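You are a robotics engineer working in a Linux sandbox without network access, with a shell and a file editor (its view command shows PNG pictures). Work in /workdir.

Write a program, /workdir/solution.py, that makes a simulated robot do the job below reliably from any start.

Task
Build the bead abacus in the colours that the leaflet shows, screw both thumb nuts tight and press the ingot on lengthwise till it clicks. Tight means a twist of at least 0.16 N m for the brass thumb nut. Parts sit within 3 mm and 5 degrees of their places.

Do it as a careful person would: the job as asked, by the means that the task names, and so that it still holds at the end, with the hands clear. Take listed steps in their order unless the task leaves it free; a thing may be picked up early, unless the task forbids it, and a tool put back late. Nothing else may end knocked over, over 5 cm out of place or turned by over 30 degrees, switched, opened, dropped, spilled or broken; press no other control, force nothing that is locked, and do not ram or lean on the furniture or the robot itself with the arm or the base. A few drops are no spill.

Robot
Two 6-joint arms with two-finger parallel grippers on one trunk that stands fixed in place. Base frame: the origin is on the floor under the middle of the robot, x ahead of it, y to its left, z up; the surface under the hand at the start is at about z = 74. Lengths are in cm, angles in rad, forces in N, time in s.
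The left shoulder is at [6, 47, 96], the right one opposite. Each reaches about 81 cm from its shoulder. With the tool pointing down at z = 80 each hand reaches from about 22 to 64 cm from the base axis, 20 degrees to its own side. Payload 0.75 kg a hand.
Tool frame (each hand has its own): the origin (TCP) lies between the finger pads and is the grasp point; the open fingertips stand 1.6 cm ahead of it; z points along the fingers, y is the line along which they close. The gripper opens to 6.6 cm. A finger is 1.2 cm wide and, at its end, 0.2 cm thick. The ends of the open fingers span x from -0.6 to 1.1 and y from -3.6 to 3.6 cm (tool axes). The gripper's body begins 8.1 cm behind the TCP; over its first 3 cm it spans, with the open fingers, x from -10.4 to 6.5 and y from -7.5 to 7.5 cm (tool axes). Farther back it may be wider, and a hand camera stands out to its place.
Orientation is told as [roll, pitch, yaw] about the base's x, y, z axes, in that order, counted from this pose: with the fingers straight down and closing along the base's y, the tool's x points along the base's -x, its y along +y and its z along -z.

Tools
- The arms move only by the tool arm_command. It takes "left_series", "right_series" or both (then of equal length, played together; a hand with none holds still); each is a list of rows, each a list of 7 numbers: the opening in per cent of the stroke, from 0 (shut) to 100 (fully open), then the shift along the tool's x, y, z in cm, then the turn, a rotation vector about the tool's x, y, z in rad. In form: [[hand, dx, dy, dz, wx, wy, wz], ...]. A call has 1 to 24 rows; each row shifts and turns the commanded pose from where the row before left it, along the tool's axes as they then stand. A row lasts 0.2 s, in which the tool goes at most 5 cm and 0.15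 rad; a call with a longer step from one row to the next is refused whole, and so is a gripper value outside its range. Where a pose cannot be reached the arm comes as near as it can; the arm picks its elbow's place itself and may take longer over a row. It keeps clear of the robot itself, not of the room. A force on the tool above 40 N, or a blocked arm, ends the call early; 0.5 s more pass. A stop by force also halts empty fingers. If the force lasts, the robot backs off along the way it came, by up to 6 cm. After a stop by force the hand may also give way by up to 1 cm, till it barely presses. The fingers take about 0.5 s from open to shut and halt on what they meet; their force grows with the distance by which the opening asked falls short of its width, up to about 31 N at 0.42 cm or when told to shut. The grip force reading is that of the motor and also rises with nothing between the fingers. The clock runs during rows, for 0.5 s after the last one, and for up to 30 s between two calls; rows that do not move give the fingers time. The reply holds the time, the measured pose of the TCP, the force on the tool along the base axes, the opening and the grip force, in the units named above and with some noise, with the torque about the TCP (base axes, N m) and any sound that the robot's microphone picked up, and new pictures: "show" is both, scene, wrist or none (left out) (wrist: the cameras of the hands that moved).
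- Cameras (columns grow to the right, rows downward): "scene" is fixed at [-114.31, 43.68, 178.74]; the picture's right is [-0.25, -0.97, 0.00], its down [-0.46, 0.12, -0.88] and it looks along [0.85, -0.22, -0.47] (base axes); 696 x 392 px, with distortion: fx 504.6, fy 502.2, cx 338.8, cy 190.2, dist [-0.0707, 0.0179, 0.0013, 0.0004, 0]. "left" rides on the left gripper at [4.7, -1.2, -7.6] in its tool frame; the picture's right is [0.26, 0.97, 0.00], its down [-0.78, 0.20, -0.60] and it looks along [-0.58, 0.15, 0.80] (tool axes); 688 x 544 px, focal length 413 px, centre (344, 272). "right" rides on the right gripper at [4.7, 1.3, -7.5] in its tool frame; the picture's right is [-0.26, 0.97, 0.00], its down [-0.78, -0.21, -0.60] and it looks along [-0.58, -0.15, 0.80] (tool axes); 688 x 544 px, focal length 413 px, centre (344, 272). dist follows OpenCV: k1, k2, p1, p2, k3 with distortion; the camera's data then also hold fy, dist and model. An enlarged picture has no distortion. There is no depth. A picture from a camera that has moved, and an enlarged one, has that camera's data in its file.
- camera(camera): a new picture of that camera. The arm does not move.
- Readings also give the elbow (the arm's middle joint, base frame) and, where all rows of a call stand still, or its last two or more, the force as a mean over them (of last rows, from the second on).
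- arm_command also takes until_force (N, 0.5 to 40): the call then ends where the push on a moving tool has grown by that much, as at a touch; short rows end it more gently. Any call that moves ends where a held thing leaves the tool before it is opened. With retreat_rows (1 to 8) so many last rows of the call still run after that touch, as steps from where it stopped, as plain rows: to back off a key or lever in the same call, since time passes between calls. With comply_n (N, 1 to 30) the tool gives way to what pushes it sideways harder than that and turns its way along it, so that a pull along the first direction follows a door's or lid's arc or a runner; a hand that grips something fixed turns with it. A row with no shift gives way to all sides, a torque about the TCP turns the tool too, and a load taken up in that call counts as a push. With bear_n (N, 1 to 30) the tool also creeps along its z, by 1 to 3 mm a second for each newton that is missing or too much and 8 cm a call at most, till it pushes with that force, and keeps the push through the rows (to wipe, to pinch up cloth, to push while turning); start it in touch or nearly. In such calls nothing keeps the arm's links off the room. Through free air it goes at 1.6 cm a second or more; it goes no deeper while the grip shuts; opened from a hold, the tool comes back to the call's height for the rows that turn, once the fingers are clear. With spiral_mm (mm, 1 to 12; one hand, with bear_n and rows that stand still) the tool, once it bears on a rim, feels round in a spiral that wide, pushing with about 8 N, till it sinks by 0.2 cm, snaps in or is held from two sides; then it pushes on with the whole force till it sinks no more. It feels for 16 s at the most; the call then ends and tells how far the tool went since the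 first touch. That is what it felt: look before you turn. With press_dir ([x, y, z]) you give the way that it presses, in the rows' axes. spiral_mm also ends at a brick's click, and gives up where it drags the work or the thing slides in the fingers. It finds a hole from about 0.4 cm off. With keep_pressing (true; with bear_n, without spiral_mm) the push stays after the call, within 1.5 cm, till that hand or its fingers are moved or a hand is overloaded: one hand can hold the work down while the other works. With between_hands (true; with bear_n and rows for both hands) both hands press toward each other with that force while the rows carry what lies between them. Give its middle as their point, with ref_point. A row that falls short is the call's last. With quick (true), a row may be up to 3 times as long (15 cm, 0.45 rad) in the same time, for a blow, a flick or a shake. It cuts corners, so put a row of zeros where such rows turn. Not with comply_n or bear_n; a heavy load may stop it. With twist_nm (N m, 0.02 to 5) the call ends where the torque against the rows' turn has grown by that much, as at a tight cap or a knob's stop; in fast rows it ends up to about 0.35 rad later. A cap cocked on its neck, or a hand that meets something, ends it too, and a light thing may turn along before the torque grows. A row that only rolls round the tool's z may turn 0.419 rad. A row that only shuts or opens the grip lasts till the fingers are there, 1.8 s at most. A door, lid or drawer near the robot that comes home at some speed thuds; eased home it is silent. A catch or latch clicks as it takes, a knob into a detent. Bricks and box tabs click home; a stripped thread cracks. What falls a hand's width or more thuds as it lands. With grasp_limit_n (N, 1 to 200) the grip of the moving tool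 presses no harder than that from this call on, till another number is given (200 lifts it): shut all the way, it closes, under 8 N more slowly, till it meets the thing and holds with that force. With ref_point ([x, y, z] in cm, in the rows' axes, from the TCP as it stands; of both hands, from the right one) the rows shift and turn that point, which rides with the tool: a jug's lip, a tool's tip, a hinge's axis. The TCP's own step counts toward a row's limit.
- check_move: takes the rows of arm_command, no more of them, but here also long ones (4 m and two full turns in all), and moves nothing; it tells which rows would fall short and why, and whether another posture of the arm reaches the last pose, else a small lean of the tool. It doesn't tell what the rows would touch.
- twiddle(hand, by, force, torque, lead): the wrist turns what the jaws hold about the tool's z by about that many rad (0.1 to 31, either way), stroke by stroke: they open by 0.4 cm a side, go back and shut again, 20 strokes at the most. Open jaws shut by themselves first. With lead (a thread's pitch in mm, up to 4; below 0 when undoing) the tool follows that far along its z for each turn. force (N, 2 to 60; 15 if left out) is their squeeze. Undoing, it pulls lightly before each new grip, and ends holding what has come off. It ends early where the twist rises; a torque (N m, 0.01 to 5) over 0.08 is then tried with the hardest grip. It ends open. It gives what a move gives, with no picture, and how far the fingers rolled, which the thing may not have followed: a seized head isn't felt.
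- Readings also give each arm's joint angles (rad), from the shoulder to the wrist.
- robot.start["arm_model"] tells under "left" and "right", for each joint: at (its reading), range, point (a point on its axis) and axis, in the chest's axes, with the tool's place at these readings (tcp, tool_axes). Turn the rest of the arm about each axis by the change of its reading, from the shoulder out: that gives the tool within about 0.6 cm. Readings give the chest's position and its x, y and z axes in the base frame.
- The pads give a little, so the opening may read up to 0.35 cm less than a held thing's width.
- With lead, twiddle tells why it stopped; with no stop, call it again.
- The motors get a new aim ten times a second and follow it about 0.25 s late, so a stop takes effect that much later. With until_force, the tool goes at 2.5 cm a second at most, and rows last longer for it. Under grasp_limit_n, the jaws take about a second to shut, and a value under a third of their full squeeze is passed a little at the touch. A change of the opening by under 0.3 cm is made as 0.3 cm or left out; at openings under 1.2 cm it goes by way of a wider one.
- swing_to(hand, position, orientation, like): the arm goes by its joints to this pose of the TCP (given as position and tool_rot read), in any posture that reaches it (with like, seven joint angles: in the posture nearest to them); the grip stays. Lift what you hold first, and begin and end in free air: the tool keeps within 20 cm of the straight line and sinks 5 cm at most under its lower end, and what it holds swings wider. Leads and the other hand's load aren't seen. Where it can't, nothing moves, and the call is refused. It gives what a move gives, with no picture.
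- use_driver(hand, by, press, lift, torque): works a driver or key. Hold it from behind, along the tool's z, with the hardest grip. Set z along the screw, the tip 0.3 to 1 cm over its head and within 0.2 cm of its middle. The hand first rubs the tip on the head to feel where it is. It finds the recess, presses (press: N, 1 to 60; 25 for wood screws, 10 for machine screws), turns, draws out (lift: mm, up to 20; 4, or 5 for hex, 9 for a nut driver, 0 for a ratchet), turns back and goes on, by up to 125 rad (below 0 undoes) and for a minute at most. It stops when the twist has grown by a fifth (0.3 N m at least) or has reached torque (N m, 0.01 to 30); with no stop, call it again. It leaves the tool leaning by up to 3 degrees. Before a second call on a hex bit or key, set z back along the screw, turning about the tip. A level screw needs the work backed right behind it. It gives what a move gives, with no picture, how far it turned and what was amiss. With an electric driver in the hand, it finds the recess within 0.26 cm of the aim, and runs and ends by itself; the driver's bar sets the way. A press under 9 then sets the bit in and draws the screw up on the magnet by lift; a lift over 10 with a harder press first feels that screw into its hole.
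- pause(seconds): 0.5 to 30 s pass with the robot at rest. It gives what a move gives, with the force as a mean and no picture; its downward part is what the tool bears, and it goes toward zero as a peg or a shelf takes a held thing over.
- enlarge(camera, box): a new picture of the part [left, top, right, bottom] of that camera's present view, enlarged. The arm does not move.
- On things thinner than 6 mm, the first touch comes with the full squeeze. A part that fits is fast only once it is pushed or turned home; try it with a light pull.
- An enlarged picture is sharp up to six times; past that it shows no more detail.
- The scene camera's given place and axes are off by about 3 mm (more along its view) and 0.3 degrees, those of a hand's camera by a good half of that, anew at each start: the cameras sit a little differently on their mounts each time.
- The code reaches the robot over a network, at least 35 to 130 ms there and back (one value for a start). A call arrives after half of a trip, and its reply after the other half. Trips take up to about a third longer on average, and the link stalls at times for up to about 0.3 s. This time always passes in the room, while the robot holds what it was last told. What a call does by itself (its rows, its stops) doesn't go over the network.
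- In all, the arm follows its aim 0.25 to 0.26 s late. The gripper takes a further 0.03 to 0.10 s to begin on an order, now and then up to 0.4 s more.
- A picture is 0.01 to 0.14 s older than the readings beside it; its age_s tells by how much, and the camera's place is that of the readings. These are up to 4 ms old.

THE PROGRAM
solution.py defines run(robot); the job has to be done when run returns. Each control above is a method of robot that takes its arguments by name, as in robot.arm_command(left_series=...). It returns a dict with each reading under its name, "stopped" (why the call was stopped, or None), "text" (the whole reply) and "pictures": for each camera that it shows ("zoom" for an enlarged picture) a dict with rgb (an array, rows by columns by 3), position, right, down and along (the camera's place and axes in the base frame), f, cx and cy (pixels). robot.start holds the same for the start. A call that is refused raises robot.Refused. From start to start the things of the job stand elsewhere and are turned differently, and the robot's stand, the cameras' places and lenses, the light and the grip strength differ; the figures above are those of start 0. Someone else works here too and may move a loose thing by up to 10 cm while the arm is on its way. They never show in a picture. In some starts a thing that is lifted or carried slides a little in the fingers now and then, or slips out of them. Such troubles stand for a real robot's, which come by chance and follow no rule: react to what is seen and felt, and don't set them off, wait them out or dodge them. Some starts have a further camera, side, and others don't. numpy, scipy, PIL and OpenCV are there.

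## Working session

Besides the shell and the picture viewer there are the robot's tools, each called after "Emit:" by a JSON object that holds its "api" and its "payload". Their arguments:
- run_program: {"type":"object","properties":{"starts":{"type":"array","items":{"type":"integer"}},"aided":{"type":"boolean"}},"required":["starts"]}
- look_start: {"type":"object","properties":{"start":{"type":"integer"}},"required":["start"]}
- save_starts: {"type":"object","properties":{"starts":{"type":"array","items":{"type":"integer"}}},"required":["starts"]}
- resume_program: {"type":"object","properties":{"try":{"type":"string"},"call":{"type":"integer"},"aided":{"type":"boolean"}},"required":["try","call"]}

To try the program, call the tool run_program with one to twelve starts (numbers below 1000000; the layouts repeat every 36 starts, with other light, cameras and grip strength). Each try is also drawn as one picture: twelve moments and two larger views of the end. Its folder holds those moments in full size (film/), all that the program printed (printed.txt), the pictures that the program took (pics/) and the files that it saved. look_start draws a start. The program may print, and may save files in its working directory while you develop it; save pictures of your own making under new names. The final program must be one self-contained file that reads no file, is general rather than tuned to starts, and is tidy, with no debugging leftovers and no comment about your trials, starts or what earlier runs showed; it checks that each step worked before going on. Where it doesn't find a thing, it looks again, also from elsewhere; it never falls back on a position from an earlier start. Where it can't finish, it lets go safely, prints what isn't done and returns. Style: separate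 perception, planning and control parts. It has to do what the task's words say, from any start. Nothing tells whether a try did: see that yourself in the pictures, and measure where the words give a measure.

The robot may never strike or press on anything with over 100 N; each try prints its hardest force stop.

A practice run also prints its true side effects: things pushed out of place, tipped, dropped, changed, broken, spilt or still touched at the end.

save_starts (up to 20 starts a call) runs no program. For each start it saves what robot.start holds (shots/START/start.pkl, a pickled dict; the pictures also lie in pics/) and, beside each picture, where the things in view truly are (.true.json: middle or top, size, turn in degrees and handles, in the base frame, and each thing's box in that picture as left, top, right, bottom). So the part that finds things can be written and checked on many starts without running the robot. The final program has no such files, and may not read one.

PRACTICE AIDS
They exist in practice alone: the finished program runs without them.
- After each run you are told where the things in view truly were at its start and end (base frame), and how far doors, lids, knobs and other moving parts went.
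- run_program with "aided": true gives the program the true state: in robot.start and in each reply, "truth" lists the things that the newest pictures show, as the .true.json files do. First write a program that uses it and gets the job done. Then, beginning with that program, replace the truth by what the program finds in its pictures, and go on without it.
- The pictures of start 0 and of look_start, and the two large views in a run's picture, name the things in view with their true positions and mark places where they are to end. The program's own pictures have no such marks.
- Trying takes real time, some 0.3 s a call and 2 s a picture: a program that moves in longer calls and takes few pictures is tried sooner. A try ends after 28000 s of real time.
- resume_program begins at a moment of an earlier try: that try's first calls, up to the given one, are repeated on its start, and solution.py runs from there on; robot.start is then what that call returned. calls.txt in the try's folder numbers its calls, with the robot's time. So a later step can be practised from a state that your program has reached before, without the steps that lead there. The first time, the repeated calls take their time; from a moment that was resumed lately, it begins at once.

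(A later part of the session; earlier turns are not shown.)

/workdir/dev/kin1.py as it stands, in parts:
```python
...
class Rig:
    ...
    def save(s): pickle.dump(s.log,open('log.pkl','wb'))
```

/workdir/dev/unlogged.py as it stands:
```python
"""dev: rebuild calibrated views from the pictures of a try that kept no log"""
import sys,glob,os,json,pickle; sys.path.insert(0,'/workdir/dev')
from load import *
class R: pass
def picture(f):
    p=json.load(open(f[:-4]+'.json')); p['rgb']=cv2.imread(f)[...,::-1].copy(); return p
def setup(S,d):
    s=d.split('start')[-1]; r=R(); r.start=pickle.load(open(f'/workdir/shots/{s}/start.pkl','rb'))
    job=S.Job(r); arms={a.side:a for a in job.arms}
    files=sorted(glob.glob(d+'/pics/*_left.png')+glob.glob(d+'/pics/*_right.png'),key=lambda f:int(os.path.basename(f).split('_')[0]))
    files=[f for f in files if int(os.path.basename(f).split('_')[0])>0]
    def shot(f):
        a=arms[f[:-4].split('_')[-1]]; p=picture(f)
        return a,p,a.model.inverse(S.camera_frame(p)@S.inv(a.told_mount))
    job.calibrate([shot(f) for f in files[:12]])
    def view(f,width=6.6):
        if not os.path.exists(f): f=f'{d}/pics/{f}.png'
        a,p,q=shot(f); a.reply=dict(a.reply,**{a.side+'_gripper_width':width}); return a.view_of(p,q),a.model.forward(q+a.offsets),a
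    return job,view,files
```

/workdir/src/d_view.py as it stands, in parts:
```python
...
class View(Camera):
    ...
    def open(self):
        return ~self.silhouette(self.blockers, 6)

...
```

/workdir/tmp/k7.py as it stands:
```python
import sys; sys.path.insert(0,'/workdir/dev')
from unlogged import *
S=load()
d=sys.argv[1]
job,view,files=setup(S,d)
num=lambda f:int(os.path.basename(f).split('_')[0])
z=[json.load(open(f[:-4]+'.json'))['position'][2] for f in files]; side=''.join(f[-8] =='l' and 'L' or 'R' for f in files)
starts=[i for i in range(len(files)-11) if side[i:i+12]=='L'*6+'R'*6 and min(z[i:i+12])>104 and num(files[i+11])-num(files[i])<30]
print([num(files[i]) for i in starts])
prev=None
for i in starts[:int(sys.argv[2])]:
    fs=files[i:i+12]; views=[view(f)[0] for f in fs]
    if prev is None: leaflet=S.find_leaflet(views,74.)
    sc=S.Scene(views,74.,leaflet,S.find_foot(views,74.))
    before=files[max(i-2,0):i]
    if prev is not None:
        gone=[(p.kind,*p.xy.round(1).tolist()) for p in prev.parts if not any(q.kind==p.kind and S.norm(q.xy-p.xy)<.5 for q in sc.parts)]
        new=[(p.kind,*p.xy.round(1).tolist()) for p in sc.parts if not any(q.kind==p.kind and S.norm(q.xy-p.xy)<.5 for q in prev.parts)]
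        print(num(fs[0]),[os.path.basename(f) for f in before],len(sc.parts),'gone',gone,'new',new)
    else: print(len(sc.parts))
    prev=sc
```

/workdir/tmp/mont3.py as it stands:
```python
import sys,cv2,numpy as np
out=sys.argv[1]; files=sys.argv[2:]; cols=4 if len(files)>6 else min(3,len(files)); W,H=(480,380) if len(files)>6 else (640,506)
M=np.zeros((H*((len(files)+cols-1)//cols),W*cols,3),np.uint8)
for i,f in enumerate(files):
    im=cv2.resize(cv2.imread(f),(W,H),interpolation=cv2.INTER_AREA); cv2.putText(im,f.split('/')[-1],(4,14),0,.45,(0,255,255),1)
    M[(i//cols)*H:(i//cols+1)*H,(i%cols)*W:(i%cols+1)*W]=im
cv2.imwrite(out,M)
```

Emit:
{"api": "run_program", "payload": {"starts": [802644,937033,606258,224559,474195,409657,561136,802260,891689,757673,316484,334665]}}

```text
start 802644: the program ran to its end; ended at 1213 s after 777 calls; force stops 0; side effects: none; picture: runs/040_start802644/film.png
truly, at the start (base frame, cm): abacus foot middle [41.0, 2.0, 82.7], turned -90.0 degrees; abacus bead middle [38.2, 43.5, 74.8], turned 167.0 degrees; abacus bead middle [49.2, 9.6, 74.8], turned 174.0 degrees; abacus bead middle [45.8, -24.3, 74.8], turned 156.0 degrees; abacus bead middle [49.8, -3.3, 74.8], turned 49.0 degrees; abacus bead middle [56.2, -12.0, 74.8], turned 11.0 degrees; abacus bead middle [30.3, 25.9, 74.8], turned 117.0 degrees; abacus bead middle [38.2, 26.4, 74.8], turned -148.0 degrees; abacus bead middle [32.3, 36.4, 74.8], turned 173.0 degrees; abacus bead middle [50.2, 2.5, 74.8], turned -30.0 degrees; abacus bead middle [57.0, 12.5, 74.8], turned 69.0 degrees; abacus bead middle [34.7, -14.7, 74.8], turned -113.0 degrees; abacus beam middle [54.6, 30.3, 74.6], turned 60.0 degrees; abacus top rail middle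 [33.9, -37.4, 74.7], turned 160.0 degrees; brass thumb nut middle [49.0, 14.7, 75.1], turned 137.0 degrees; brass thumb nut middle [32.0, -4.3, 75.1], turned -72.0 degrees
truly, at the end (base frame, cm): abacus foot middle [28.3, 0.8, 82.7], turned -102.0 degrees; abacus bead middle [29.2, 5.1, 82.0], turned 118.0 degrees; abacus bead middle [27.3, -3.5, 80.4], turned -53.0 degrees; abacus bead middle [28.3, 0.8, 78.8], turned 154.0 degrees; abacus bead middle [27.3, -3.5, 78.8], turned 156.0 degrees; abacus bead middle [29.3, 5.1, 77.2], turned 70.0 degrees; abacus bead middle [29.3, 5.1, 78.8], turned 40.0 degrees; abacus bead middle [29.2, 5.1, 80.4], turned 113.0 degrees; abacus bead middle [28.3, 0.8, 80.4], turned -134.0 degrees; abacus bead middle [28.3, 0.8, 82.0], turned 147.0 degrees; abacus bead middle [27.3, -3.5, 82.0], turned 90.0 degrees; abacus bead middle [28.3, 0.9, 77.2], turned -14.0 degrees; abacus bead middle [27.3, -3.4, 86.6], turned 27.0 degrees; abacus bead middle [28.3, 0.9, 86.6], turned -5.0 degrees; abacus bead middle [29.3, 5.2, 86.6], turned 8.0 degrees; abacus beam middle [28.3, 0.8, 85.2], turned -102.0 degrees
A nut is tight at 0.210 N m after 6.17 turns.
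A nut is tight at 0.210 N m after 6.14 turns.
The ingot has clicked.
The abacus is built.

start 937033: the program ran to its end; ended at 1451 s after 884 calls; force stops 0; side effects: none; picture: runs/040_start937033/film.png
truly, at the start (base frame, cm): abacus foot middle [51.2, -3.5, 82.7], turned -163.0 degrees; abacus bead middle [41.2, 11.5, 74.8], turned 109.0 degrees; abacus bead middle [32.4, -13.0, 74.8], turned 68.0 degrees; abacus bead middle [34.1, 7.1, 74.8], turned -35.0 degrees; abacus bead middle [42.5, -33.7, 74.8], turned -174.0 degrees; abacus bead middle [49.8, 7.0, 74.8], turned -148.0 degrees; abacus bead middle [26.1, -43.1, 74.8], turned 166.0 degrees; abacus bead middle [33.6, -4.3, 74.8], turned 87.0 degrees; abacus bead middle [26.8, -4.5, 74.8], turned 165.0 degrees; abacus bead middle [42.6, 20.9, 74.8], turned 175.0 degrees; abacus bead middle [44.7, -25.7, 74.8], turned -153.0 degrees; abacus bead middle [51.0, -33.4, 74.8], turned 173.0 degrees; abacus bead middle [34.6, -31.6, 74.8], turned -149.0 degrees; abacus bead middle [28.0, 4.3, 74.8], turned -101.0 degrees; abacus bead middle [50.1, -18.1, 74.8], turned 128.0 degrees; abacus bead middle [35.7, 26.9, 74.8], turned 24.0 degrees
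truly, at the end (base frame, cm): abacus foot middle [29.0, -0.7, 82.7], turned -82.0 degrees; abacus bead middle [29.6, -5.0, 77.2], turned 93.0 degrees; abacus bead middle [29.6, -5.0, 80.4], turned 8.0 degrees; abacus bead middle [29.0, -0.6, 78.8], turned -55.0 degrees; abacus bead middle [29.6, -5.0, 78.8], turned -128.0 degrees; abacus bead middle [28.3, 3.7, 77.2], turned -169.0 degrees; abacus bead middle [29.0, -0.6, 80.4], turned -134.0 degrees; abacus bead middle [29.0, -0.7, 82.0], turned 108.0 degrees; abacus bead middle [28.4, 3.7, 78.8], turned 122.0 degrees; abacus bead middle [29.0, -0.6, 77.2], turned 170.0 degrees; abacus bead middle [28.3, 3.7, 82.0], turned -149.0 degrees; abacus bead middle [28.4, 3.7, 80.4], turned -149.0 degrees; abacus bead middle [29.6, -5.0, 82.0], turned -127.0 degrees; abacus bead middle [29.0, -0.7, 86.6], turned -108.0 degrees; abacus bead middle [28.4, 3.7, 86.6], turned 161.0 degrees; abacus bead middle [29.6, -5.0, 86.6], turned 75.0 degrees
Setback: the fingers didn't close on the green
Setback: the yellow part doesn't show between the fingers
A nut is tight at 0.210 N m after 6.28 turns.
A nut is tight at 0.210 N m after 6.30 turns.
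The ingot has clicked.
The abacus is built.

start 606258: the program ran to its end; ended at 1305 s after 801 calls; force stops 0; side effects: none; picture: runs/040_start606258/film.png
truly, at the start (base frame, cm): abacus foot middle [40.2, -19.5, 82.7], turned 50.0 degrees; abacus bead middle [53.7, 4.4, 74.8], turned -104.0 degrees; abacus bead middle [45.5, -0.3, 74.8], turned 43.0 degrees; abacus bead middle [34.6, -3.8, 74.8], turned 115.0 degrees; abacus bead middle [59.2, -20.4, 74.8], turned -77.0 degrees; abacus bead middle [41.6, 27.7, 74.8], turned 12.0 degrees; abacus bead middle [57.3, -32.3, 74.8], turned 11.0 degrees; abacus bead middle [55.6, -13.0, 74.8], turned 97.0 degrees; abacus bead middle [32.7, 28.3, 74.8], turned -151.0 degrees; abacus bead middle [31.4, 2.9, 74.8], turned 80.0 degrees; abacus bead middle [34.7, -44.1, 74.8], turned 80.0 degrees; abacus bead middle [28.0, -42.4, 74.8], turned 36.0 degrees; abacus bead middle [66.5, -37.1, 74.8], turned 11.0 degrees; abacus bead middle [28.9, -4.2, 74.8], turned 51.0 degrees; abacus bead middle [25.0, -14.3, 74.8], turned 72.0 degrees; abacus beam middle [53.9, 18.6, 74.6], turned -2.0 degrees
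truly, at the end (base frame, cm): abacus foot middle [28.0, 0.3, 82.7], turned 86.0 degrees; abacus bead middle [27.7, -4.1, 77.2], turned -126.0 degrees; abacus bead middle [28.1, 0.3, 77.2], turned 27.0 degrees; abacus bead middle [28.4, 4.7, 77.2], turned 105.0 degrees; abacus bead middle [28.4, 4.7, 78.8], turned -30.0 degrees; abacus bead middle [28.4, 4.7, 82.0], turned -39.0 degrees; abacus bead middle [27.7, -4.1, 78.8], turned 53.0 degrees; abacus bead middle [27.7, -4.1, 80.4], turned 117.0 degrees; abacus bead middle [28.1, 0.4, 80.4], turned 173.0 degrees; abacus bead middle [28.1, 0.3, 82.0], turned 77.0 degrees; abacus bead middle [27.7, -4.1, 82.0], turned 148.0 degrees; abacus bead middle [28.4, 4.8, 80.4], turned -11.0 degrees; abacus bead middle [28.1, 0.4, 78.8], turned 52.0 degrees; abacus bead middle [28.4, 4.7, 86.6], turned 48.0 degrees; abacus bead middle [27.7, -4.0, 86.6], turned -144.0 degrees; abacus bead middle [28.1, 0.3, 86.6], turned -43.0 degrees
Setback: the fingers didn't close on the red
A nut is tight at 0.210 N m after 6.21 turns.
A nut is tight at 0.210 N m after 6.23 turns.
The ingot has clicked.
The abacus is built.

start 224559: the program ran to its end; ended at 1243 s after 756 calls; force stops 0; side effects: none; picture: runs/040_start224559/film.png
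truly, at the start (base frame, cm): abacus foot middle [52.2, -6.8, 82.7], turned -90.0 degrees; abacus bead middle [41.4, 27.4, 74.8], turned -74.0 degrees; abacus bead middle [47.9, 13.1, 74.8], turned -126.0 degrees; abacus bead middle [67.2, 11.6, 74.8], turned 56.0 degrees; abacus bead middle [38.7, -26.1, 74.8], turned -163.0 degrees; abacus bead middle [39.0, 6.5, 74.8], turned 88.0 degrees; abacus bead middle [40.0, -19.8, 74.8], turned -11.0 degrees; abacus bead middle [53.7, -23.3, 74.8], turned -79.0 degrees; abacus bead middle [45.1, 2.8, 74.8], turned 87.0 degrees; abacus bead middle [61.7, -1.8, 74.8], turned 75.0 degrees; abacus bead middle [42.9, -34.9, 74.8], turned -61.0 degrees; abacus bead middle [62.3, -25.5, 74.8], turned -16.0 degrees; abacus bead middle [44.5, -40.9, 74.8], turned 149.0 degrees; abacus bead middle [32.1, -8.1, 74.8], turned -84.0 degrees; abacus bead middle [62.9, -12.1, 74.8], turned -22.0 degrees; abacus bead middle [30.1, 29.6, 74.8], turned 43.0 degrees
truly, at the end (base frame, cm): abacus foot middle [31.7, -0.5, 82.7], turned -91.0 degrees; abacus bead middle [31.7, -0.5, 78.8], turned -54.0 degrees; abacus bead middle [31.8, 3.9, 80.4], turned -133.0 degrees; abacus bead middle [31.6, -4.9, 82.0], turned -59.0 degrees; abacus bead middle [31.7, -0.5, 80.4], turned -70.0 degrees; abacus bead middle [31.8, 3.9, 82.0], turned 10.0 degrees; abacus bead middle [31.8, 4.0, 78.8], turned -27.0 degrees; abacus bead middle [31.6, -4.9, 78.8], turned 98.0 degrees; abacus bead middle [31.7, -0.5, 82.0], turned 175.0 degrees; abacus bead middle [31.8, 3.9, 77.2], turned 39.0 degrees; abacus bead middle [31.6, -4.9, 80.4], turned 29.0 degrees; abacus bead middle [31.6, -4.9, 77.2], turned -167.0 degrees; abacus bead middle [31.6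, -4.9, 86.6], turned -71.0 degrees; abacus bead middle [31.7, -0.5, 86.6], turned 6.0 degrees; abacus bead middle [31.8, 3.9, 86.6], turned 11.0 degrees; abacus beam middle [31.7, -0.5, 85.2], turned -91.0 degrees
A nut is tight at 0.210 N m after 6.30 turns.
A nut is tight at 0.210 N m after 6.18 turns.
The ingot has clicked.
The abacus is built.

start 474195: the program ran to its end; ended at 1249 s after 782 calls; force stops 0; side effects: none; picture: runs/040_start474195/film.png
truly, at the start (base frame, cm): abacus foot middle [38.3, 5.0, 82.7], turned 96.0 degrees; abacus bead middle [40.0, 25.2, 74.8], turned -176.0 degrees; abacus bead middle [53.4, 30.5, 74.8], turned 23.0 degrees; abacus bead middle [40.0, -25.6, 74.8], turned 93.0 degrees; abacus bead middle [62.3, 31.9, 74.8], turned -131.0 degrees; abacus bead middle [55.3, 11.0, 74.8], turned -34.0 degrees; abacus bead middle [34.4, 25.4, 74.8], turned -174.0 degrees; abacus bead middle [36.8, 38.8, 74.8], turned 146.0 degrees; abacus bead middle [37.8, -13.9, 74.8], turned 136.0 degrees; abacus bead middle [61.1, -9.2, 74.8], turned 146.0 degrees; abacus bead middle [50.8, -5.3, 74.8], turned -139.0 degrees; abacus bead middle [36.5, 48.5, 74.8], turned 106.0 degrees; abacus bead middle [48.4, -21.8, 74.8], turned 165.0 degrees; abacus bead middle [53.4, 23.9, 74.8], turned -21.0 degrees; abacus beam middle [54.6, 42.7, 74.6], turned -163.0 degrees; abacus top rail middle [28.4, -10.2, 74.7], turned -89.0 degrees
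truly, at the end (base frame, cm): abacus foot middle [28.8, -0.3, 82.7], turned 79.0 degrees; abacus bead middle [28.0, -4.7, 80.4], turned 132.0 degrees; abacus bead middle [29.6, 4.0, 77.2], turned -14.0 degrees; abacus bead middle [28.8, -0.2, 80.4], turned -21.0 degrees; abacus bead middle [29.6, 4.0, 78.8], turned -72.0 degrees; abacus bead middle [29.6, 4.0, 80.4], turned 109.0 degrees; abacus bead middle [28.0, -4.7, 82.0], turned 121.0 degrees; abacus bead middle [28.8, -0.3, 82.0], turned -178.0 degrees; abacus bead middle [29.6, 4.0, 82.0], turned -103.0 degrees; abacus bead middle [28.8, -0.3, 86.6], turned 37.0 degrees; abacus bead middle [29.6, 4.0, 86.6], turned -159.0 degrees; abacus bead middle [28.0, -4.6, 86.6], turned -60.0 degrees; abacus beam middle [28.8, -0.3, 85.2], turned 79.0 degrees; abacus top rail middle [28.8, -0.2, 89.9], turned -100.0 degrees; brass thumb nut middle [27.3, -8.5, 91.7], turned -139.0 degrees; brass thumb nut middle [30.3, 7.9, 91.7], turned -74.0 degrees
A nut is tight at 0.210 N m after 6.17 turns.
A nut is tight at 0.210 N m after 6.19 turns.
The ingot has clicked.
The abacus is built.

start 409657: the program ran to its end; ended at 1194 s after 737 calls; force stops 0; side effects: none; picture: runs/040_start409657/film.png
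truly, at the start (base frame, cm): abacus foot middle [38.5, 11.2, 82.7], turned -2.0 degrees; abacus bead middle [39.4, 19.8, 74.8], turned -94.0 degrees; abacus bead middle [49.0, 34.9, 74.8], turned 10.0 degrees; abacus bead middle [51.4, 45.3, 74.8], turned 89.0 degrees; abacus bead middle [40.0, -10.9, 74.8], turned 32.0 degrees; abacus bead middle [46.2, 20.6, 74.8], turned -47.0 degrees; abacus bead middle [57.4, 3.6, 74.8], turned -120.0 degrees; abacus bead middle [39.5, 38.4, 74.8], turned 59.0 degrees; abacus bead middle [48.5, 27.2, 74.8], turned -57.0 degrees; abacus bead middle [45.9, 2.3, 74.8], turned 92.0 degrees; abacus bead middle [34.6, -31.9, 74.8], turned -137.0 degrees; abacus bead middle [61.2, -4.3, 74.8], turned 161.0 degrees; abacus bead middle [35.7, -2.7, 74.8], turned -148.0 degrees; abacus bead middle [36.1, 3.0, 74.8], turned -157.0 degrees; abacus bead middle [49.5, -4.0, 74.8], turned -100.0 degrees; abacus bead middle [42.3, 30.7, 74.8], turned 139.0 degrees
truly, at the end (base frame, cm): abacus foot middle [31.7, 0.0, 82.7], turned -90.0 degrees; abacus bead middle [31.7, -4.4, 82.0], turned -157.0 degrees; abacus bead middle [31.8, 4.4, 80.4], turned 22.0 degrees; abacus bead middle [31.8, 4.5, 82.0], turned 7.0 degrees; abacus bead middle [31.7, -4.4, 78.8], turned -18.0 degrees; abacus bead middle [31.7, 0.0, 78.8], turned -73.0 degrees; abacus bead middle [31.7, 0.0, 80.4], turned -116.0 degrees; abacus bead middle [31.7, -4.4, 80.4], turned 89.0 degrees; abacus bead middle [31.8, 4.4, 78.8], turned -68.0 degrees; abacus bead middle [31.8, 0.0, 77.2], turned 103.0 degrees; abacus bead middle [31.8, 4.4, 77.2], turned -19.0 degrees; abacus bead middle [31.7, 0.0, 82.0], turned -96.0 degrees; abacus bead middle [31.8, -4.3, 77.2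], turned -138.0 degrees; abacus bead middle [31.7, 0.1, 86.6], turned 144.0 degrees; abacus bead middle [31.7, -4.4, 86.6], turned -116.0 degrees; abacus bead middle [31.8, 4.4, 86.6], turned 52.0 degrees
A nut is tight at 0.210 N m after 6.20 turns.
A nut is tight at 0.210 N m after 6.16 turns.
The ingot has clicked.
The abacus is built.

start 561136: the program ran to its end; ended at 1356 s after 794 calls; force stops 0; side effects: none; picture: runs/040_start561136/film.png
truly, at the start (base frame, cm): abacus foot middle [46.4, -4.2, 82.7], turned -95.0 degrees; abacus bead middle [48.4, 11.5, 74.8], turned -36.0 degrees; abacus bead middle [64.5, 18.3, 74.8], turned 34.0 degrees; abacus bead middle [40.6, -23.4, 74.8], turned -106.0 degrees; abacus bead middle [32.8, -3.1, 74.8], turned -155.0 degrees; abacus bead middle [58.5, -15.6, 74.8], turned -171.0 degrees; abacus bead middle [56.3, 4.2, 74.8], turned 148.0 degrees; abacus bead middle [28.0, 17.7, 74.8], turned -152.0 degrees; abacus bead middle [25.8, 31.1, 74.8], turned 61.0 degrees; abacus bead middle [49.9, -23.0, 74.8], turned 4.0 degrees; abacus bead middle [30.2, -14.6, 74.8], turned 105.0 degrees; abacus bead middle [41.8, 12.3, 74.8], turned -161.0 degrees; abacus bead middle [56.1, 27.9, 74.8], turned 170.0 degrees; abacus bead middle [54.4, -9.2, 74.8], turned 162.0 degrees; abacus bead middle [43.3, 18.4, 74.8], turned 7.0 degrees; abacus beam middle [42.2, 27.3, 74.6], turned 162.0 degrees
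truly, at the end (base frame, cm): abacus foot middle [30.2, 0.1, 82.7], turned -90.0 degrees; abacus bead middle [30.2, 4.5, 82.0], turned 145.0 degrees; abacus bead middle [30.2, 0.1, 82.0], turned -16.0 degrees; abacus bead middle [30.2, -4.3, 82.0], turned 36.0 degrees; abacus bead middle [30.2, 4.5, 86.6], turned 126.0 degrees; abacus bead middle [30.2, -4.3, 86.6], turned 177.0 degrees; abacus bead middle [30.2, 0.1, 86.6], turned -7.0 degrees; abacus beam middle [30.2, 0.1, 85.2], turned 90.0 degrees; abacus top rail middle [30.1, 0.0, 89.9], turned 90.0 degrees; brass thumb nut middle [30.2, 8.4, 91.7], turned -117.0 degrees; brass thumb nut middle [30.2, -8.2, 91.7], turned -22.0 degrees; lucky ingot middle [30.2, 0.1, 91.8], turned 90.0 degrees
Setback: the fingers didn't close on the red
A nut is tight at 0.210 N m after 6.19 turns.
A nut is tight at 0.210 N m after 6.21 turns.
The ingot has clicked.
The abacus is built.

start 802260: the program ran to its end; ended at 1398 s after 822 calls; force stops 0; side effects: none; picture: runs/040_start802260/film.png
truly, at the start (base frame, cm): abacus foot middle [54.7, 5.4, 82.7], turned -84.0 degrees; abacus bead middle [38.4, 35.6, 74.8], turned 176.0 degrees; abacus bead middle [66.4, 24.1, 74.8], turned 33.0 degrees; abacus bead middle [54.0, 20.3, 74.8], turned 172.0 degrees; abacus bead middle [46.6, -21.2, 74.8], turned 9.0 degrees; abacus bead middle [36.1, 14.1, 74.8], turned -91.0 degrees; abacus bead middle [49.4, 43.2, 74.8], turned -76.0 degrees; abacus bead middle [53.3, 31.7, 74.8], turned 44.0 degrees; abacus bead middle [33.1, -4.4, 74.8], turned -127.0 degrees; abacus bead middle [45.8, -11.6, 74.8], turned -10.0 degrees; abacus bead middle [31.4, -23.7, 74.8], turned 20.0 degrees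; abacus bead middle [46.1, 1.3, 74.8], turned -72.0 degrees; abacus bead middle [39.7, -19.6, 74.8], turned 80.0 degrees; abacus bead middle [44.3, 30.9, 74.8], turned 25.0 degrees; abacus beam middle [64.7, 38.0, 74.6], turned 174.0 degrees; abacus top rail middle [62.5, -16.9, 74.7], turned 159.0 degrees
truly, at the end (base frame, cm): abacus foot middle [32.5, 0.4, 82.7], turned -92.0 degrees; abacus bead middle [32.5, 0.5, 78.8], turned -171.0 degrees; abacus bead middle [32.6, 4.8, 80.4], turned -14.0 degrees; abacus bead middle [32.5, 0.5, 80.4], turned 38.0 degrees; abacus bead middle [32.3, -4.0, 78.8], turned -111.0 degrees; abacus bead middle [32.4, 0.5, 82.0], turned -77.0 degrees; abacus bead middle [32.5, 4.8, 78.8], turned -90.0 degrees; abacus bead middle [32.5, 0.4, 77.2], turned -1.0 degrees; abacus bead middle [32.3, -4.0, 82.0], turned -69.0 degrees; abacus bead middle [32.3, -4.0, 80.4], turned 4.0 degrees; abacus bead middle [32.6, 4.8, 82.0], turned -43.0 degrees; abacus bead middle [32.4, 0.4, 86.6], turned -88.0 degrees; abacus bead middle [32.3, -4.0, 86.6], turned 62.0 degrees; abacus bead middle [32.6, 4.8, 86.6], turned 64.0 degrees; abacus beam middle [32.4, 0.4, 85.2], turned 88.0 degrees; abacus top rail middle [32.5, 0.3, 89.9], turned -91.0 degrees
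Setback: a part slipped out of the right hand
A nut is tight at 0.210 N m after 6.13 turns.
A nut is tight at 0.210 N m after 6.20 turns.
The ingot has clicked.
The abacus is built.

start 891689: the program ran to its end; ended at 1261 s after 782 calls; force stops 0; side effects: none; picture: runs/040_start891689/film.png
truly, at the start (base frame, cm): abacus foot middle [52.5, -3.2, 82.7], turned -176.0 degrees; abacus bead middle [59.9, 10.5, 74.8], turned 127.0 degrees; abacus bead middle [50.8, 29.0, 74.8], turned -127.0 degrees; abacus bead middle [47.2, 20.9, 74.8], turned -69.0 degrees; abacus bead middle [25.8, -21.3, 74.8], turned -36.0 degrees; abacus bead middle [29.2, 13.0, 74.8], turned 66.0 degrees; abacus bead middle [42.3, 9.7, 74.8], turned 172.0 degrees; abacus bead middle [50.4, 13.8, 74.8], turned 152.0 degrees; abacus bead middle [27.3, 26.1, 74.8], turned -51.0 degrees; abacus bead middle [35.3, 23.6, 74.8], turned -85.0 degrees; abacus bead middle [33.6, -1.1, 74.8], turned -63.0 degrees; abacus bead middle [48.7, 4.6, 74.8], turned 6.0 degrees; abacus bead middle [51.7, -16.4, 74.8], turned -91.0 degrees; abacus bead middle [42.6, 38.9, 74.8], turned 27.0 degrees; abacus bead middle [34.5, -25.2, 74.8], turned -32.0 degrees; abacus bead middle [58.2, 15.9, 74.8], turned 78.0 degrees
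truly, at the end (base frame, cm): abacus foot middle [28.3, 0.2, 82.7], turned -102.0 degrees; abacus bead middle [27.4, -4.1, 82.0], turned 83.0 degrees; abacus bead middle [29.3, 4.5, 80.4], turned -166.0 degrees; abacus bead middle [28.3, 0.2, 78.8], turned -98.0 degrees; abacus bead middle [27.4, -4.2, 78.8], turned 40.0 degrees; abacus bead middle [29.3, 4.5, 82.0], turned 146.0 degrees; abacus bead middle [29.3, 4.5, 78.8], turned 175.0 degrees; abacus bead middle [27.4, -4.1, 80.4], turned 109.0 degrees; abacus bead middle [28.4, 0.2, 80.4], turned -76.0 degrees; abacus bead middle [28.4, 0.2, 82.0], turned -84.0 degrees; abacus bead middle [29.3, 4.5, 77.2], turned -60.0 degrees; abacus bead middle [28.3, 0.2, 77.2], turned 25.0 degrees; abacus bead middle [27.4, -4.1, 77.2], turned -59.0 degrees; abacus bead middle [29.3, 4.5, 86.6], turned -15.0 degrees; abacus bead middle [28.3, 0.2, 86.6], turned -15.0 degrees; abacus bead middle [27.4, -4.1, 86.6], turned 37.0 degrees
A nut is tight at 0.210 N m after 6.19 turns.
A nut is tight at 0.210 N m after 6.20 turns.
The ingot has clicked.
The abacus is built.

start 757673: the program ran to its end; ended at 1329 s after 806 calls; force stops 0; side effects: none; picture: runs/040_start757673/film.png
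truly, at the start (base frame, cm): abacus foot middle [46.0, 2.0, 82.7], turned -90.0 degrees; abacus bead middle [35.2, 7.4, 74.8], turned 138.0 degrees; abacus bead middle [54.3, -2.6, 74.8], turned 49.0 degrees; abacus bead middle [40.1, 32.4, 74.8], turned -96.0 degrees; abacus bead middle [36.1, -18.2, 74.8], turned -27.0 degrees; abacus bead middle [37.6, 19.0, 74.8], turned 156.0 degrees; abacus bead middle [54.9, 5.4, 74.8], turned -163.0 degrees; abacus bead middle [28.4, -2.7, 74.8], turned -135.0 degrees; abacus bead middle [34.9, 28.7, 74.8], turned -152.0 degrees; abacus bead middle [28.6, 17.6, 74.8], turned -72.0 degrees; abacus bead middle [26.8, -20.1, 74.8], turned -145.0 degrees; abacus bead middle [36.0, -26.9, 74.8], turned -27.0 degrees; abacus bead middle [27.1, 9.9, 74.8], turned 21.0 degrees; abacus bead middle [51.3, 28.1, 74.8], turned 116.0 degrees; abacus bead middle [36.7, -7.1, 74.8], turned 70.0 degrees; abacus bead middle [25.5, 26.9, 74.8], turned -110.0 degrees
truly, at the end (base frame, cm): abacus foot middle [28.5, 1.1, 82.7], turned -103.0 degrees; abacus bead middle [27.5, -3.1, 77.2], turned 116.0 degrees; abacus bead middle [27.4, -3.1, 80.4], turned 22.0 degrees; abacus bead middle [29.5, 5.4, 82.0], turned -139.0 degrees; abacus bead middle [28.4, 1.1, 80.4], turned -46.0 degrees; abacus bead middle [28.5, 1.1, 78.8], turned 85.0 degrees; abacus bead middle [27.5, -3.2, 78.8], turned 175.0 degrees; abacus bead middle [29.5, 5.4, 80.4], turned -131.0 degrees; abacus bead middle [29.5, 5.4, 78.8], turned -172.0 degrees; abacus bead middle [28.5, 1.2, 77.2], turned -23.0 degrees; abacus bead middle [27.4, -3.1, 82.0], turned -127.0 degrees; abacus bead middle [28.4, 1.1, 82.0], turned 6.0 degrees; abacus bead middle [29.5,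 5.4, 77.2], turned 54.0 degrees; abacus bead middle [27.4, -3.1, 86.6], turned 75.0 degrees; abacus bead middle [28.5, 1.1, 86.6], turned 133.0 degrees; abacus bead middle [29.5, 5.4, 86.6], turned 178.0 degrees
A nut is tight at 0.210 N m after 6.14 turns.
A nut is tight at 0.195 N m after 6.43 turns.
The ingot has clicked.
The abacus is built.

start 316484: the program ran to its end; ended at 1148 s after 721 calls; force stops 0; side effects: none; picture: runs/040_start316484/film.png
truly, at the start (base frame, cm): abacus foot middle [45.2, 3.5, 82.7], turned -91.0 degrees; abacus bead middle [29.0, 32.3, 74.8], turned 168.0 degrees; abacus bead middle [59.6, 10.8, 74.8], turned 171.0 degrees; abacus bead middle [31.2, 41.2, 74.8], turned 172.0 degrees; abacus bead middle [37.2, 2.2, 74.8], turned -97.0 degrees; abacus bead middle [36.6, 12.6, 74.8], turned -35.0 degrees; abacus bead middle [55.3, 0.1, 74.8], turned -29.0 degrees; abacus bead middle [40.0, 37.6, 74.8], turned 60.0 degrees; abacus bead middle [35.7, 20.3, 74.8], turned 162.0 degrees; abacus bead middle [36.3, 25.9, 74.8], turned 171.0 degrees; abacus bead middle [29.7, -18.6, 74.8], turned -28.0 degrees; abacus bead middle [44.8, -30.4, 74.8], turned -78.0 degrees; abacus bead middle [60.3, -16.5, 74.8], turned 1.0 degrees; abacus bead middle [43.8, 19.0, 74.8], turned 175.0 degrees; abacus bead middle [28.9, 1.8, 74.8], turned -34.0 degrees; abacus bead middle [27.9, 18.8, 74.8], turned -77.0 degrees
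truly, at the end (base frame, cm): abacus foot middle [29.6, -1.2, 82.7], turned -82.0 degrees; abacus bead middle [28.9, 3.2, 82.0], turned 136.0 degrees; abacus bead middle [30.2, -5.6, 80.4], turned 137.0 degrees; abacus bead middle [30.1, -5.6, 82.0], turned 14.0 degrees; abacus bead middle [28.9, 3.2, 78.8], turned -119.0 degrees; abacus bead middle [29.5, -1.2, 78.8], turned -38.0 degrees; abacus bead middle [30.1, -5.5, 78.8], turned 4.0 degrees; abacus bead middle [29.5, -1.2, 82.0], turned -12.0 degrees; abacus bead middle [29.5, -1.2, 80.4], turned -169.0 degrees; abacus bead middle [28.9, 3.2, 80.4], turned 151.0 degrees; abacus bead middle [30.1, -5.5, 77.2], turned -41.0 degrees; abacus bead middle [29.5, -1.2, 77.2], turned -3.0 degrees; abacus bead middle [29.0, 3.2, 77.2], turned 47.0 degrees; abacus bead middle [29.5, -1.2, 86.6], turned 136.0 degrees; abacus bead middle [30.1, -5.5, 86.6], turned -27.0 degrees; abacus bead middle [28.9, 3.2, 86.6], turned -79.0 degrees
A nut is tight at 0.210 N m after 6.29 turns.
A nut is tight at 0.210 N m after 6.09 turns.
The ingot has clicked.
The abacus is built.

start 334665: the program ran to its end; ended at 1288 s after 767 calls; force stops 0; side effects: none; picture: runs/040_start334665/film.png
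truly, at the start (base frame, cm): abacus foot middle [52.5, -2.6, 82.7], turned -21.0 degrees; abacus bead middle [33.6, 15.8, 74.8], turned -150.0 degrees; abacus bead middle [63.9, 15.0, 74.8], turned -23.0 degrees; abacus bead middle [44.2, 19.2, 74.8], turned -89.0 degrees; abacus bead middle [25.6, -27.3, 74.8], turned -173.0 degrees; abacus bead middle [64.6, 29.0, 74.8], turned -98.0 degrees; abacus bead middle [37.9, -17.9, 74.8], turned 109.0 degrees; abacus bead middle [42.5, 25.4, 74.8], turned -151.0 degrees; abacus bead middle [51.4, 12.6, 74.8], turned -22.0 degrees; abacus bead middle [28.1, 10.0, 74.8], turned 62.0 degrees; abacus bead middle [46.6, -40.7, 74.8], turned -158.0 degrees; abacus bead middle [25.1, -9.1, 74.8], turned -117.0 degrees; abacus bead middle [26.9, -32.3, 74.8], turned -15.0 degrees; abacus bead middle [26.1, 36.1, 74.8], turned 104.0 degrees; abacus bead middle [36.8, -7.7, 74.8], turned 175.0 degrees; abacus bead middle [36.9, 9.3, 74.8], turned 92.0 degrees
truly, at the end (base frame, cm): abacus foot middle [27.6, 0.2, 82.7], turned 90.0 degrees; abacus bead middle [27.7, -4.2, 77.2], turned 123.0 degrees; abacus bead middle [27.6, 0.2, 82.0], turned -28.0 degrees; abacus bead middle [27.6, 4.6, 77.2], turned -129.0 degrees; abacus bead middle [27.6, 0.2, 80.4], turned 112.0 degrees; abacus bead middle [27.6, 0.2, 78.8], turned -119.0 degrees; abacus bead middle [27.7, -4.2, 78.8], turned 168.0 degrees; abacus bead middle [27.6, 0.2, 77.2], turned -150.0 degrees; abacus bead middle [27.6, 4.6, 78.8], turned -39.0 degrees; abacus bead middle [27.6, 4.7, 80.4], turned 78.0 degrees; abacus bead middle [27.6, -4.2, 82.0], turned -178.0 degrees; abacus bead middle [27.6, -4.2, 80.4], turned 102.0 degrees; abacus bead middle [27.6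, 4.6, 82.0], turned -92.0 degrees; abacus bead middle [27.6, 0.3, 86.6], turned 71.0 degrees; abacus bead middle [27.6, -4.1, 86.6], turned -143.0 degrees; abacus bead middle [27.6, 4.7, 86.6], turned 149.0 degrees
Setback: the fingers didn't close on the red
A nut is tight at 0.210 N m after 6.10 turns.
A nut is tight at 0.210 N m after 6.12 turns.
The ingot has clicked.
The abacus is built.
```

```bash
cd /workdir; cat > tmp/endview2.py <<'E'
import sys,glob,os
import numpy as np
from PIL import Image, ImageDraw
run=sys.argv[1]; starts=sys.argv[2:]
W,H=459,363
out=Image.new('RGB',(W*4,H*((len(starts)+3)//4)))
for i,s in enumerate(starts):
    pics=sorted(glob.glob(f'runs/{run}_start{s}/pics/*.png'),key=lambda p:int(os.path.basename(p).split('_')[0]))
    im=Image.open(pics[-1]).convert('RGB').resize((W,H),Image.LANCZOS)
    ImageDraw.Draw(im).text((5,5),f'{s} {os.path.basename(pics[-1])}',fill=(255,255,0))
    out.paste(im,((i%4)*W,(i//4)*H))
out.save(f'tmp/end_{run}.png')
E
python3 tmp/endview2.py 040 802644 937033 606258 224559 474195 409657 561136 802260 891689 757673 316484 334665; python3 -c "
from PIL import Image; print(Image.open('runs/040_start802644/film/'+sorted(__import__('os').listdir('runs/040_start802644/film'))[-1]).size)"
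```

```text
(640, 400)
```

View /workdir/tmp/end_040.png

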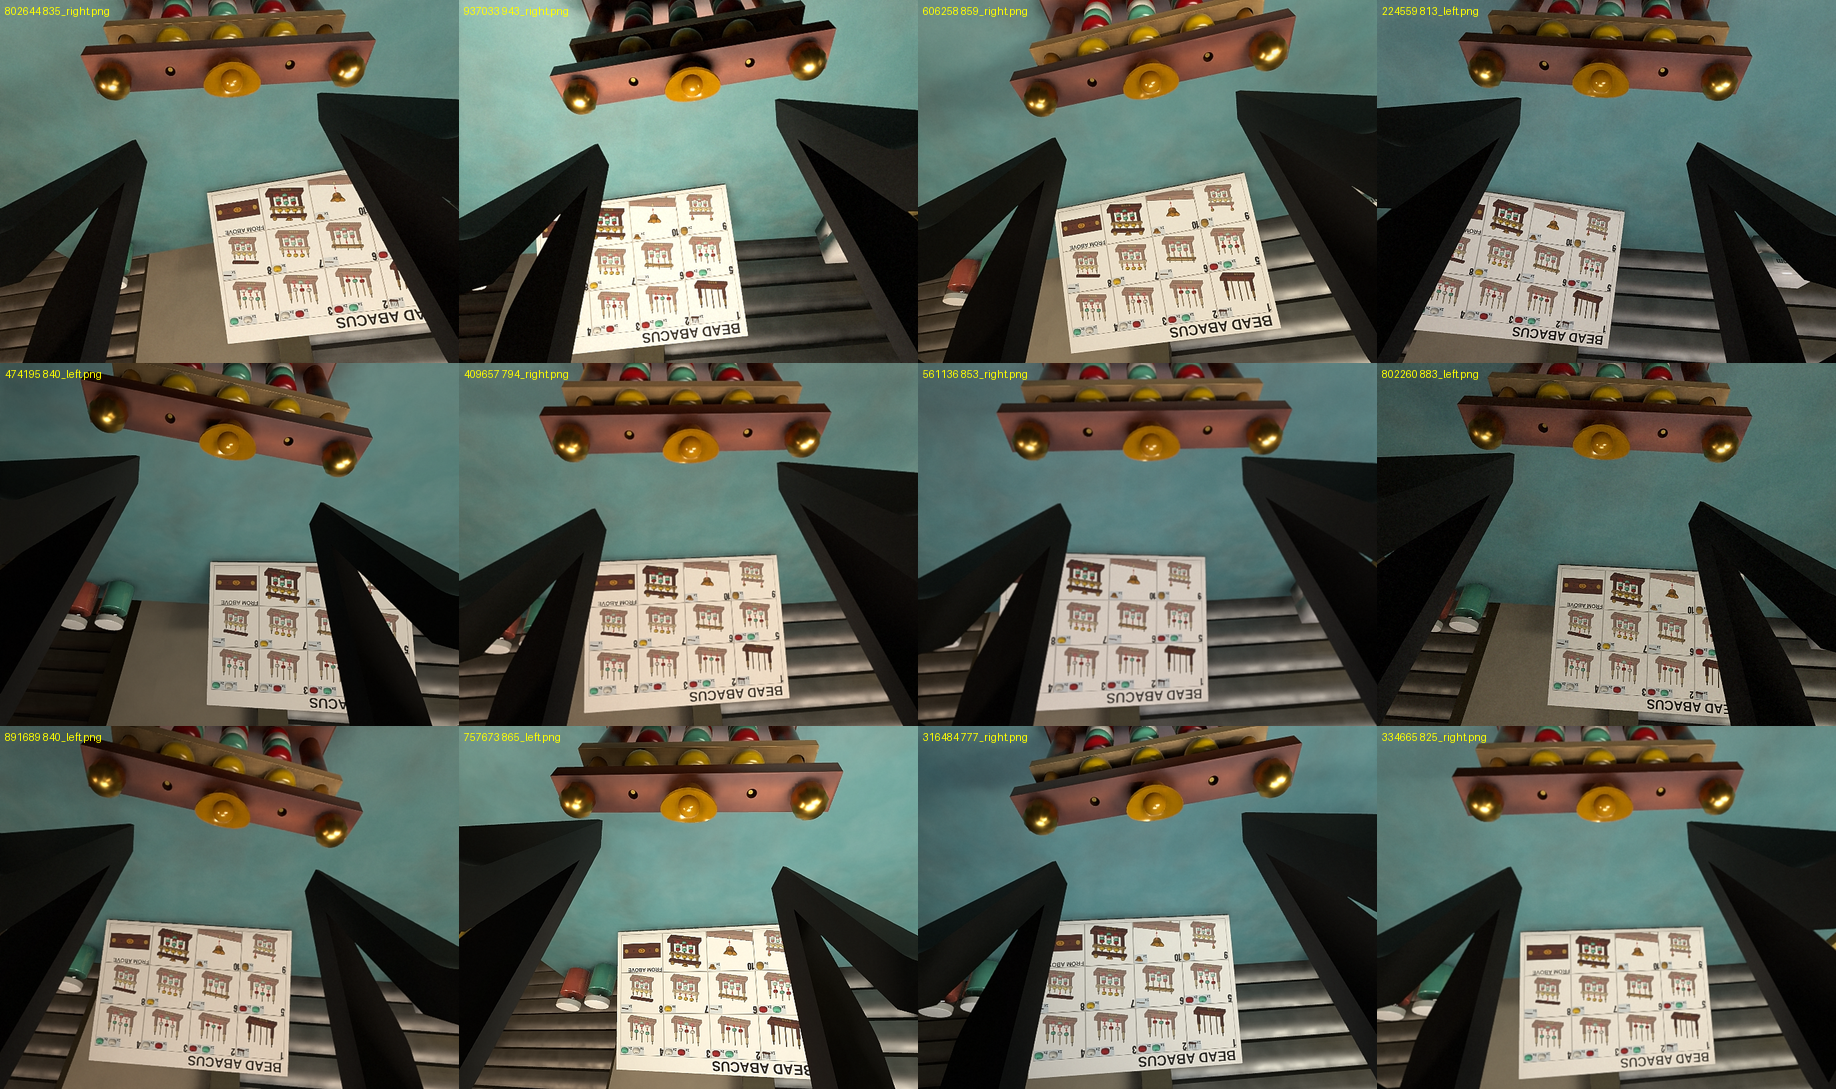

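Emit:
{"api": "save_starts", "payload": {"starts": [937033,802260,606258,561136,334665]}}

```text
shots/937033: start.pkl, pics/000_scene.true.json, pics/000_right.true.json, pics/000_left.true.json, pics/000_side.true.json
shots/802260: start.pkl, pics/000_scene.true.json, pics/000_right.true.json, pics/000_left.true.json, pics/000_side.true.json
shots/606258: start.pkl, pics/000_scene.true.json, pics/000_right.true.json, pics/000_left.true.json, pics/000_side.true.json
shots/561136: start.pkl, pics/000_scene.true.json, pics/000_right.true.json, pics/000_left.true.json, pics/000_side.true.json
shots/334665: start.pkl, pics/000_scene.true.json, pics/000_right.true.json, pics/000_left.true.json
```

```bash
cd /workdir && sed -i 's/min(z\[i:i+12\])>104/min(z[i:i+12])>100/' tmp/k7.py && (for s in 937033 802260 606258; do echo == $s; python3 tmp/k7.py runs/040_start$s 9; done > tmp/o1.txt & for s in 561136 334665; do echo == $s; python3 tmp/k7.py runs/040_start$s 9; done > tmp/o2.txt; wait); cat tmp/o1.txt tmp/o2.txt | tr -d "'" | sed -E 's/gone \[(.{0,110}).*\] new/gone \1 new/' | cut -c1-260
```

```text
== 937033
[159, 221, 552]
20
221 [204_left.png, 210_left.png] 19 gone (red, 49.6, 7.0), (green, 39.8, 6.0) new [(green, 35.7, 13.6)]
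552 [534_left.png, 537_left.png] 6 gone (beam, 53.0, 31.5), (yellow, 36.1, 17.8), (green, 35.7, 13.6), (red, 28.1, 15.7), (red, 41.0, 11.5), (green, 3 new []
== 802260
[127, 546]
20
546 [534_right.png, 538_right.png] 4 gone (beam, 64.3, 38.1), (green, 45.8, -11.2), (yellow, 45.9, 1.5), (red, 42.0, -6.1), (green, 35.9, 14.2), (red, 4 new []
== 606258
[141, 253]
20
253 [238_left.png, 240_left.png] 17 gone (green, 45.0, -0.4), (red, 53.2, 4.3), (red, 39.8, 10.0), (red, 41.3, 27.6) new [(red, 42.4, 32.5)]
== 561136
[127, 170]
20
170 [155_right.png, 159_left.png] 20 gone (red, 48.1, 11.3) new [(red, 54.0, 10.0)]
== 334665
[101, 145]
20
145 [129_right.png, 133_left.png] 20 gone (red, 64.4, 28.4) new [(red, 71.8, 32.4)]
```

```bash
cd /workdir && r=runs/040_start; ls ${r}937033/pics/*.png | xargs -n1 basename | sort -n | awk -F_ '$1>510 && $1<556' | tr '\n' ' '; f=($(ls ${r}937033/pics/*.png | sort -t/ -k4 -n | awk -F/ '$4+0>515 && $4+0<550' | tail -4)); python3 tmp/mont3.py tmp/m.png ${f[@]} ${r}802260/pics/534_right.png ${r}802260/pics/538_right.png; sed -n 155,200p src/i_hand.py
```

```text
511_left.png 514_left.png 519_left.png 524_left.png 528_left.png 531_left.png 534_left.png 537_left.png 552_left.png 554_left.png     def fit(self, slot):
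        arm, scene, tried = self.arm, self.scene, []
        for _ in range(4):
            (tool,), (cost,) = fittings(arm, slot, self.held.pose[None], Room(scene))
            sighting = plan_sighting(arm, scene, slot, tool, self.held.pose, tried)
            if cost == np.inf or sighting is None:
                break
            tried.append(sighting)
            self.travel(sighting)
            view = arm.view()
            self.measure_hold(view)
            foot = self.measure_foot(view, scene.foot.pose, reach=2)
            if foot is None and len(tried) > 1:
                raise Setback("the foot isn't where it was")
            if foot is not None and (foot := self.thread(slot, foot)) is not None:
                return self.finish(slot, foot)
            scene.misses.append(tool)
        raise Setback(f"the {slot.kind} part doesn't go on its pin")

    def thread(self, slot, foot):
        """Lowers the held part over its pin's tip. Returns the foot's pose, or None after a miss."""
        arm, tip = self.arm, tip_of(slot)

        def goal(height):
            return over_pin(slot, foot, height, arm.pose, self.held.pose)

        arm.move(goal(max(tip + 1.5, 18.3)))
        self.settle(goal(tip + 0.65), self.held.pose[:3, 3], heights=(-0.35, 0.5))
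        view = arm.view()
        self.measure_hold(view)
        closer = self.measure_foot(view, foot, reach=0) if slot.kind in ROUND else None
        foot = foot if closer is None else closer
        point = self.held.pose[:3, 3]
        arm.aim(goal(tip), point, tolerance=(0.08, 0.1 if slot.kind in ROUND else 0.012), sinking=True)
        depth, enough = {"nut": (0.6, None), "ingot": (0.8, 0.35)}.get(slot.kind, (1.0, 0.45))
        short = arm.sink(self.height_in(foot) - tip + depth, point)
        if slot.kind == "nut":
            threaded = self.start_nut(foot, touching=short > 0.2)
        else:
            self.measure_hold(arm.view())
            threaded = self.height_in(foot) < tip - enough
        if not threaded:
            self.rise(2.0)
        return foot if threaded else None

    def finish(self, slot, foot, standing=None):
```

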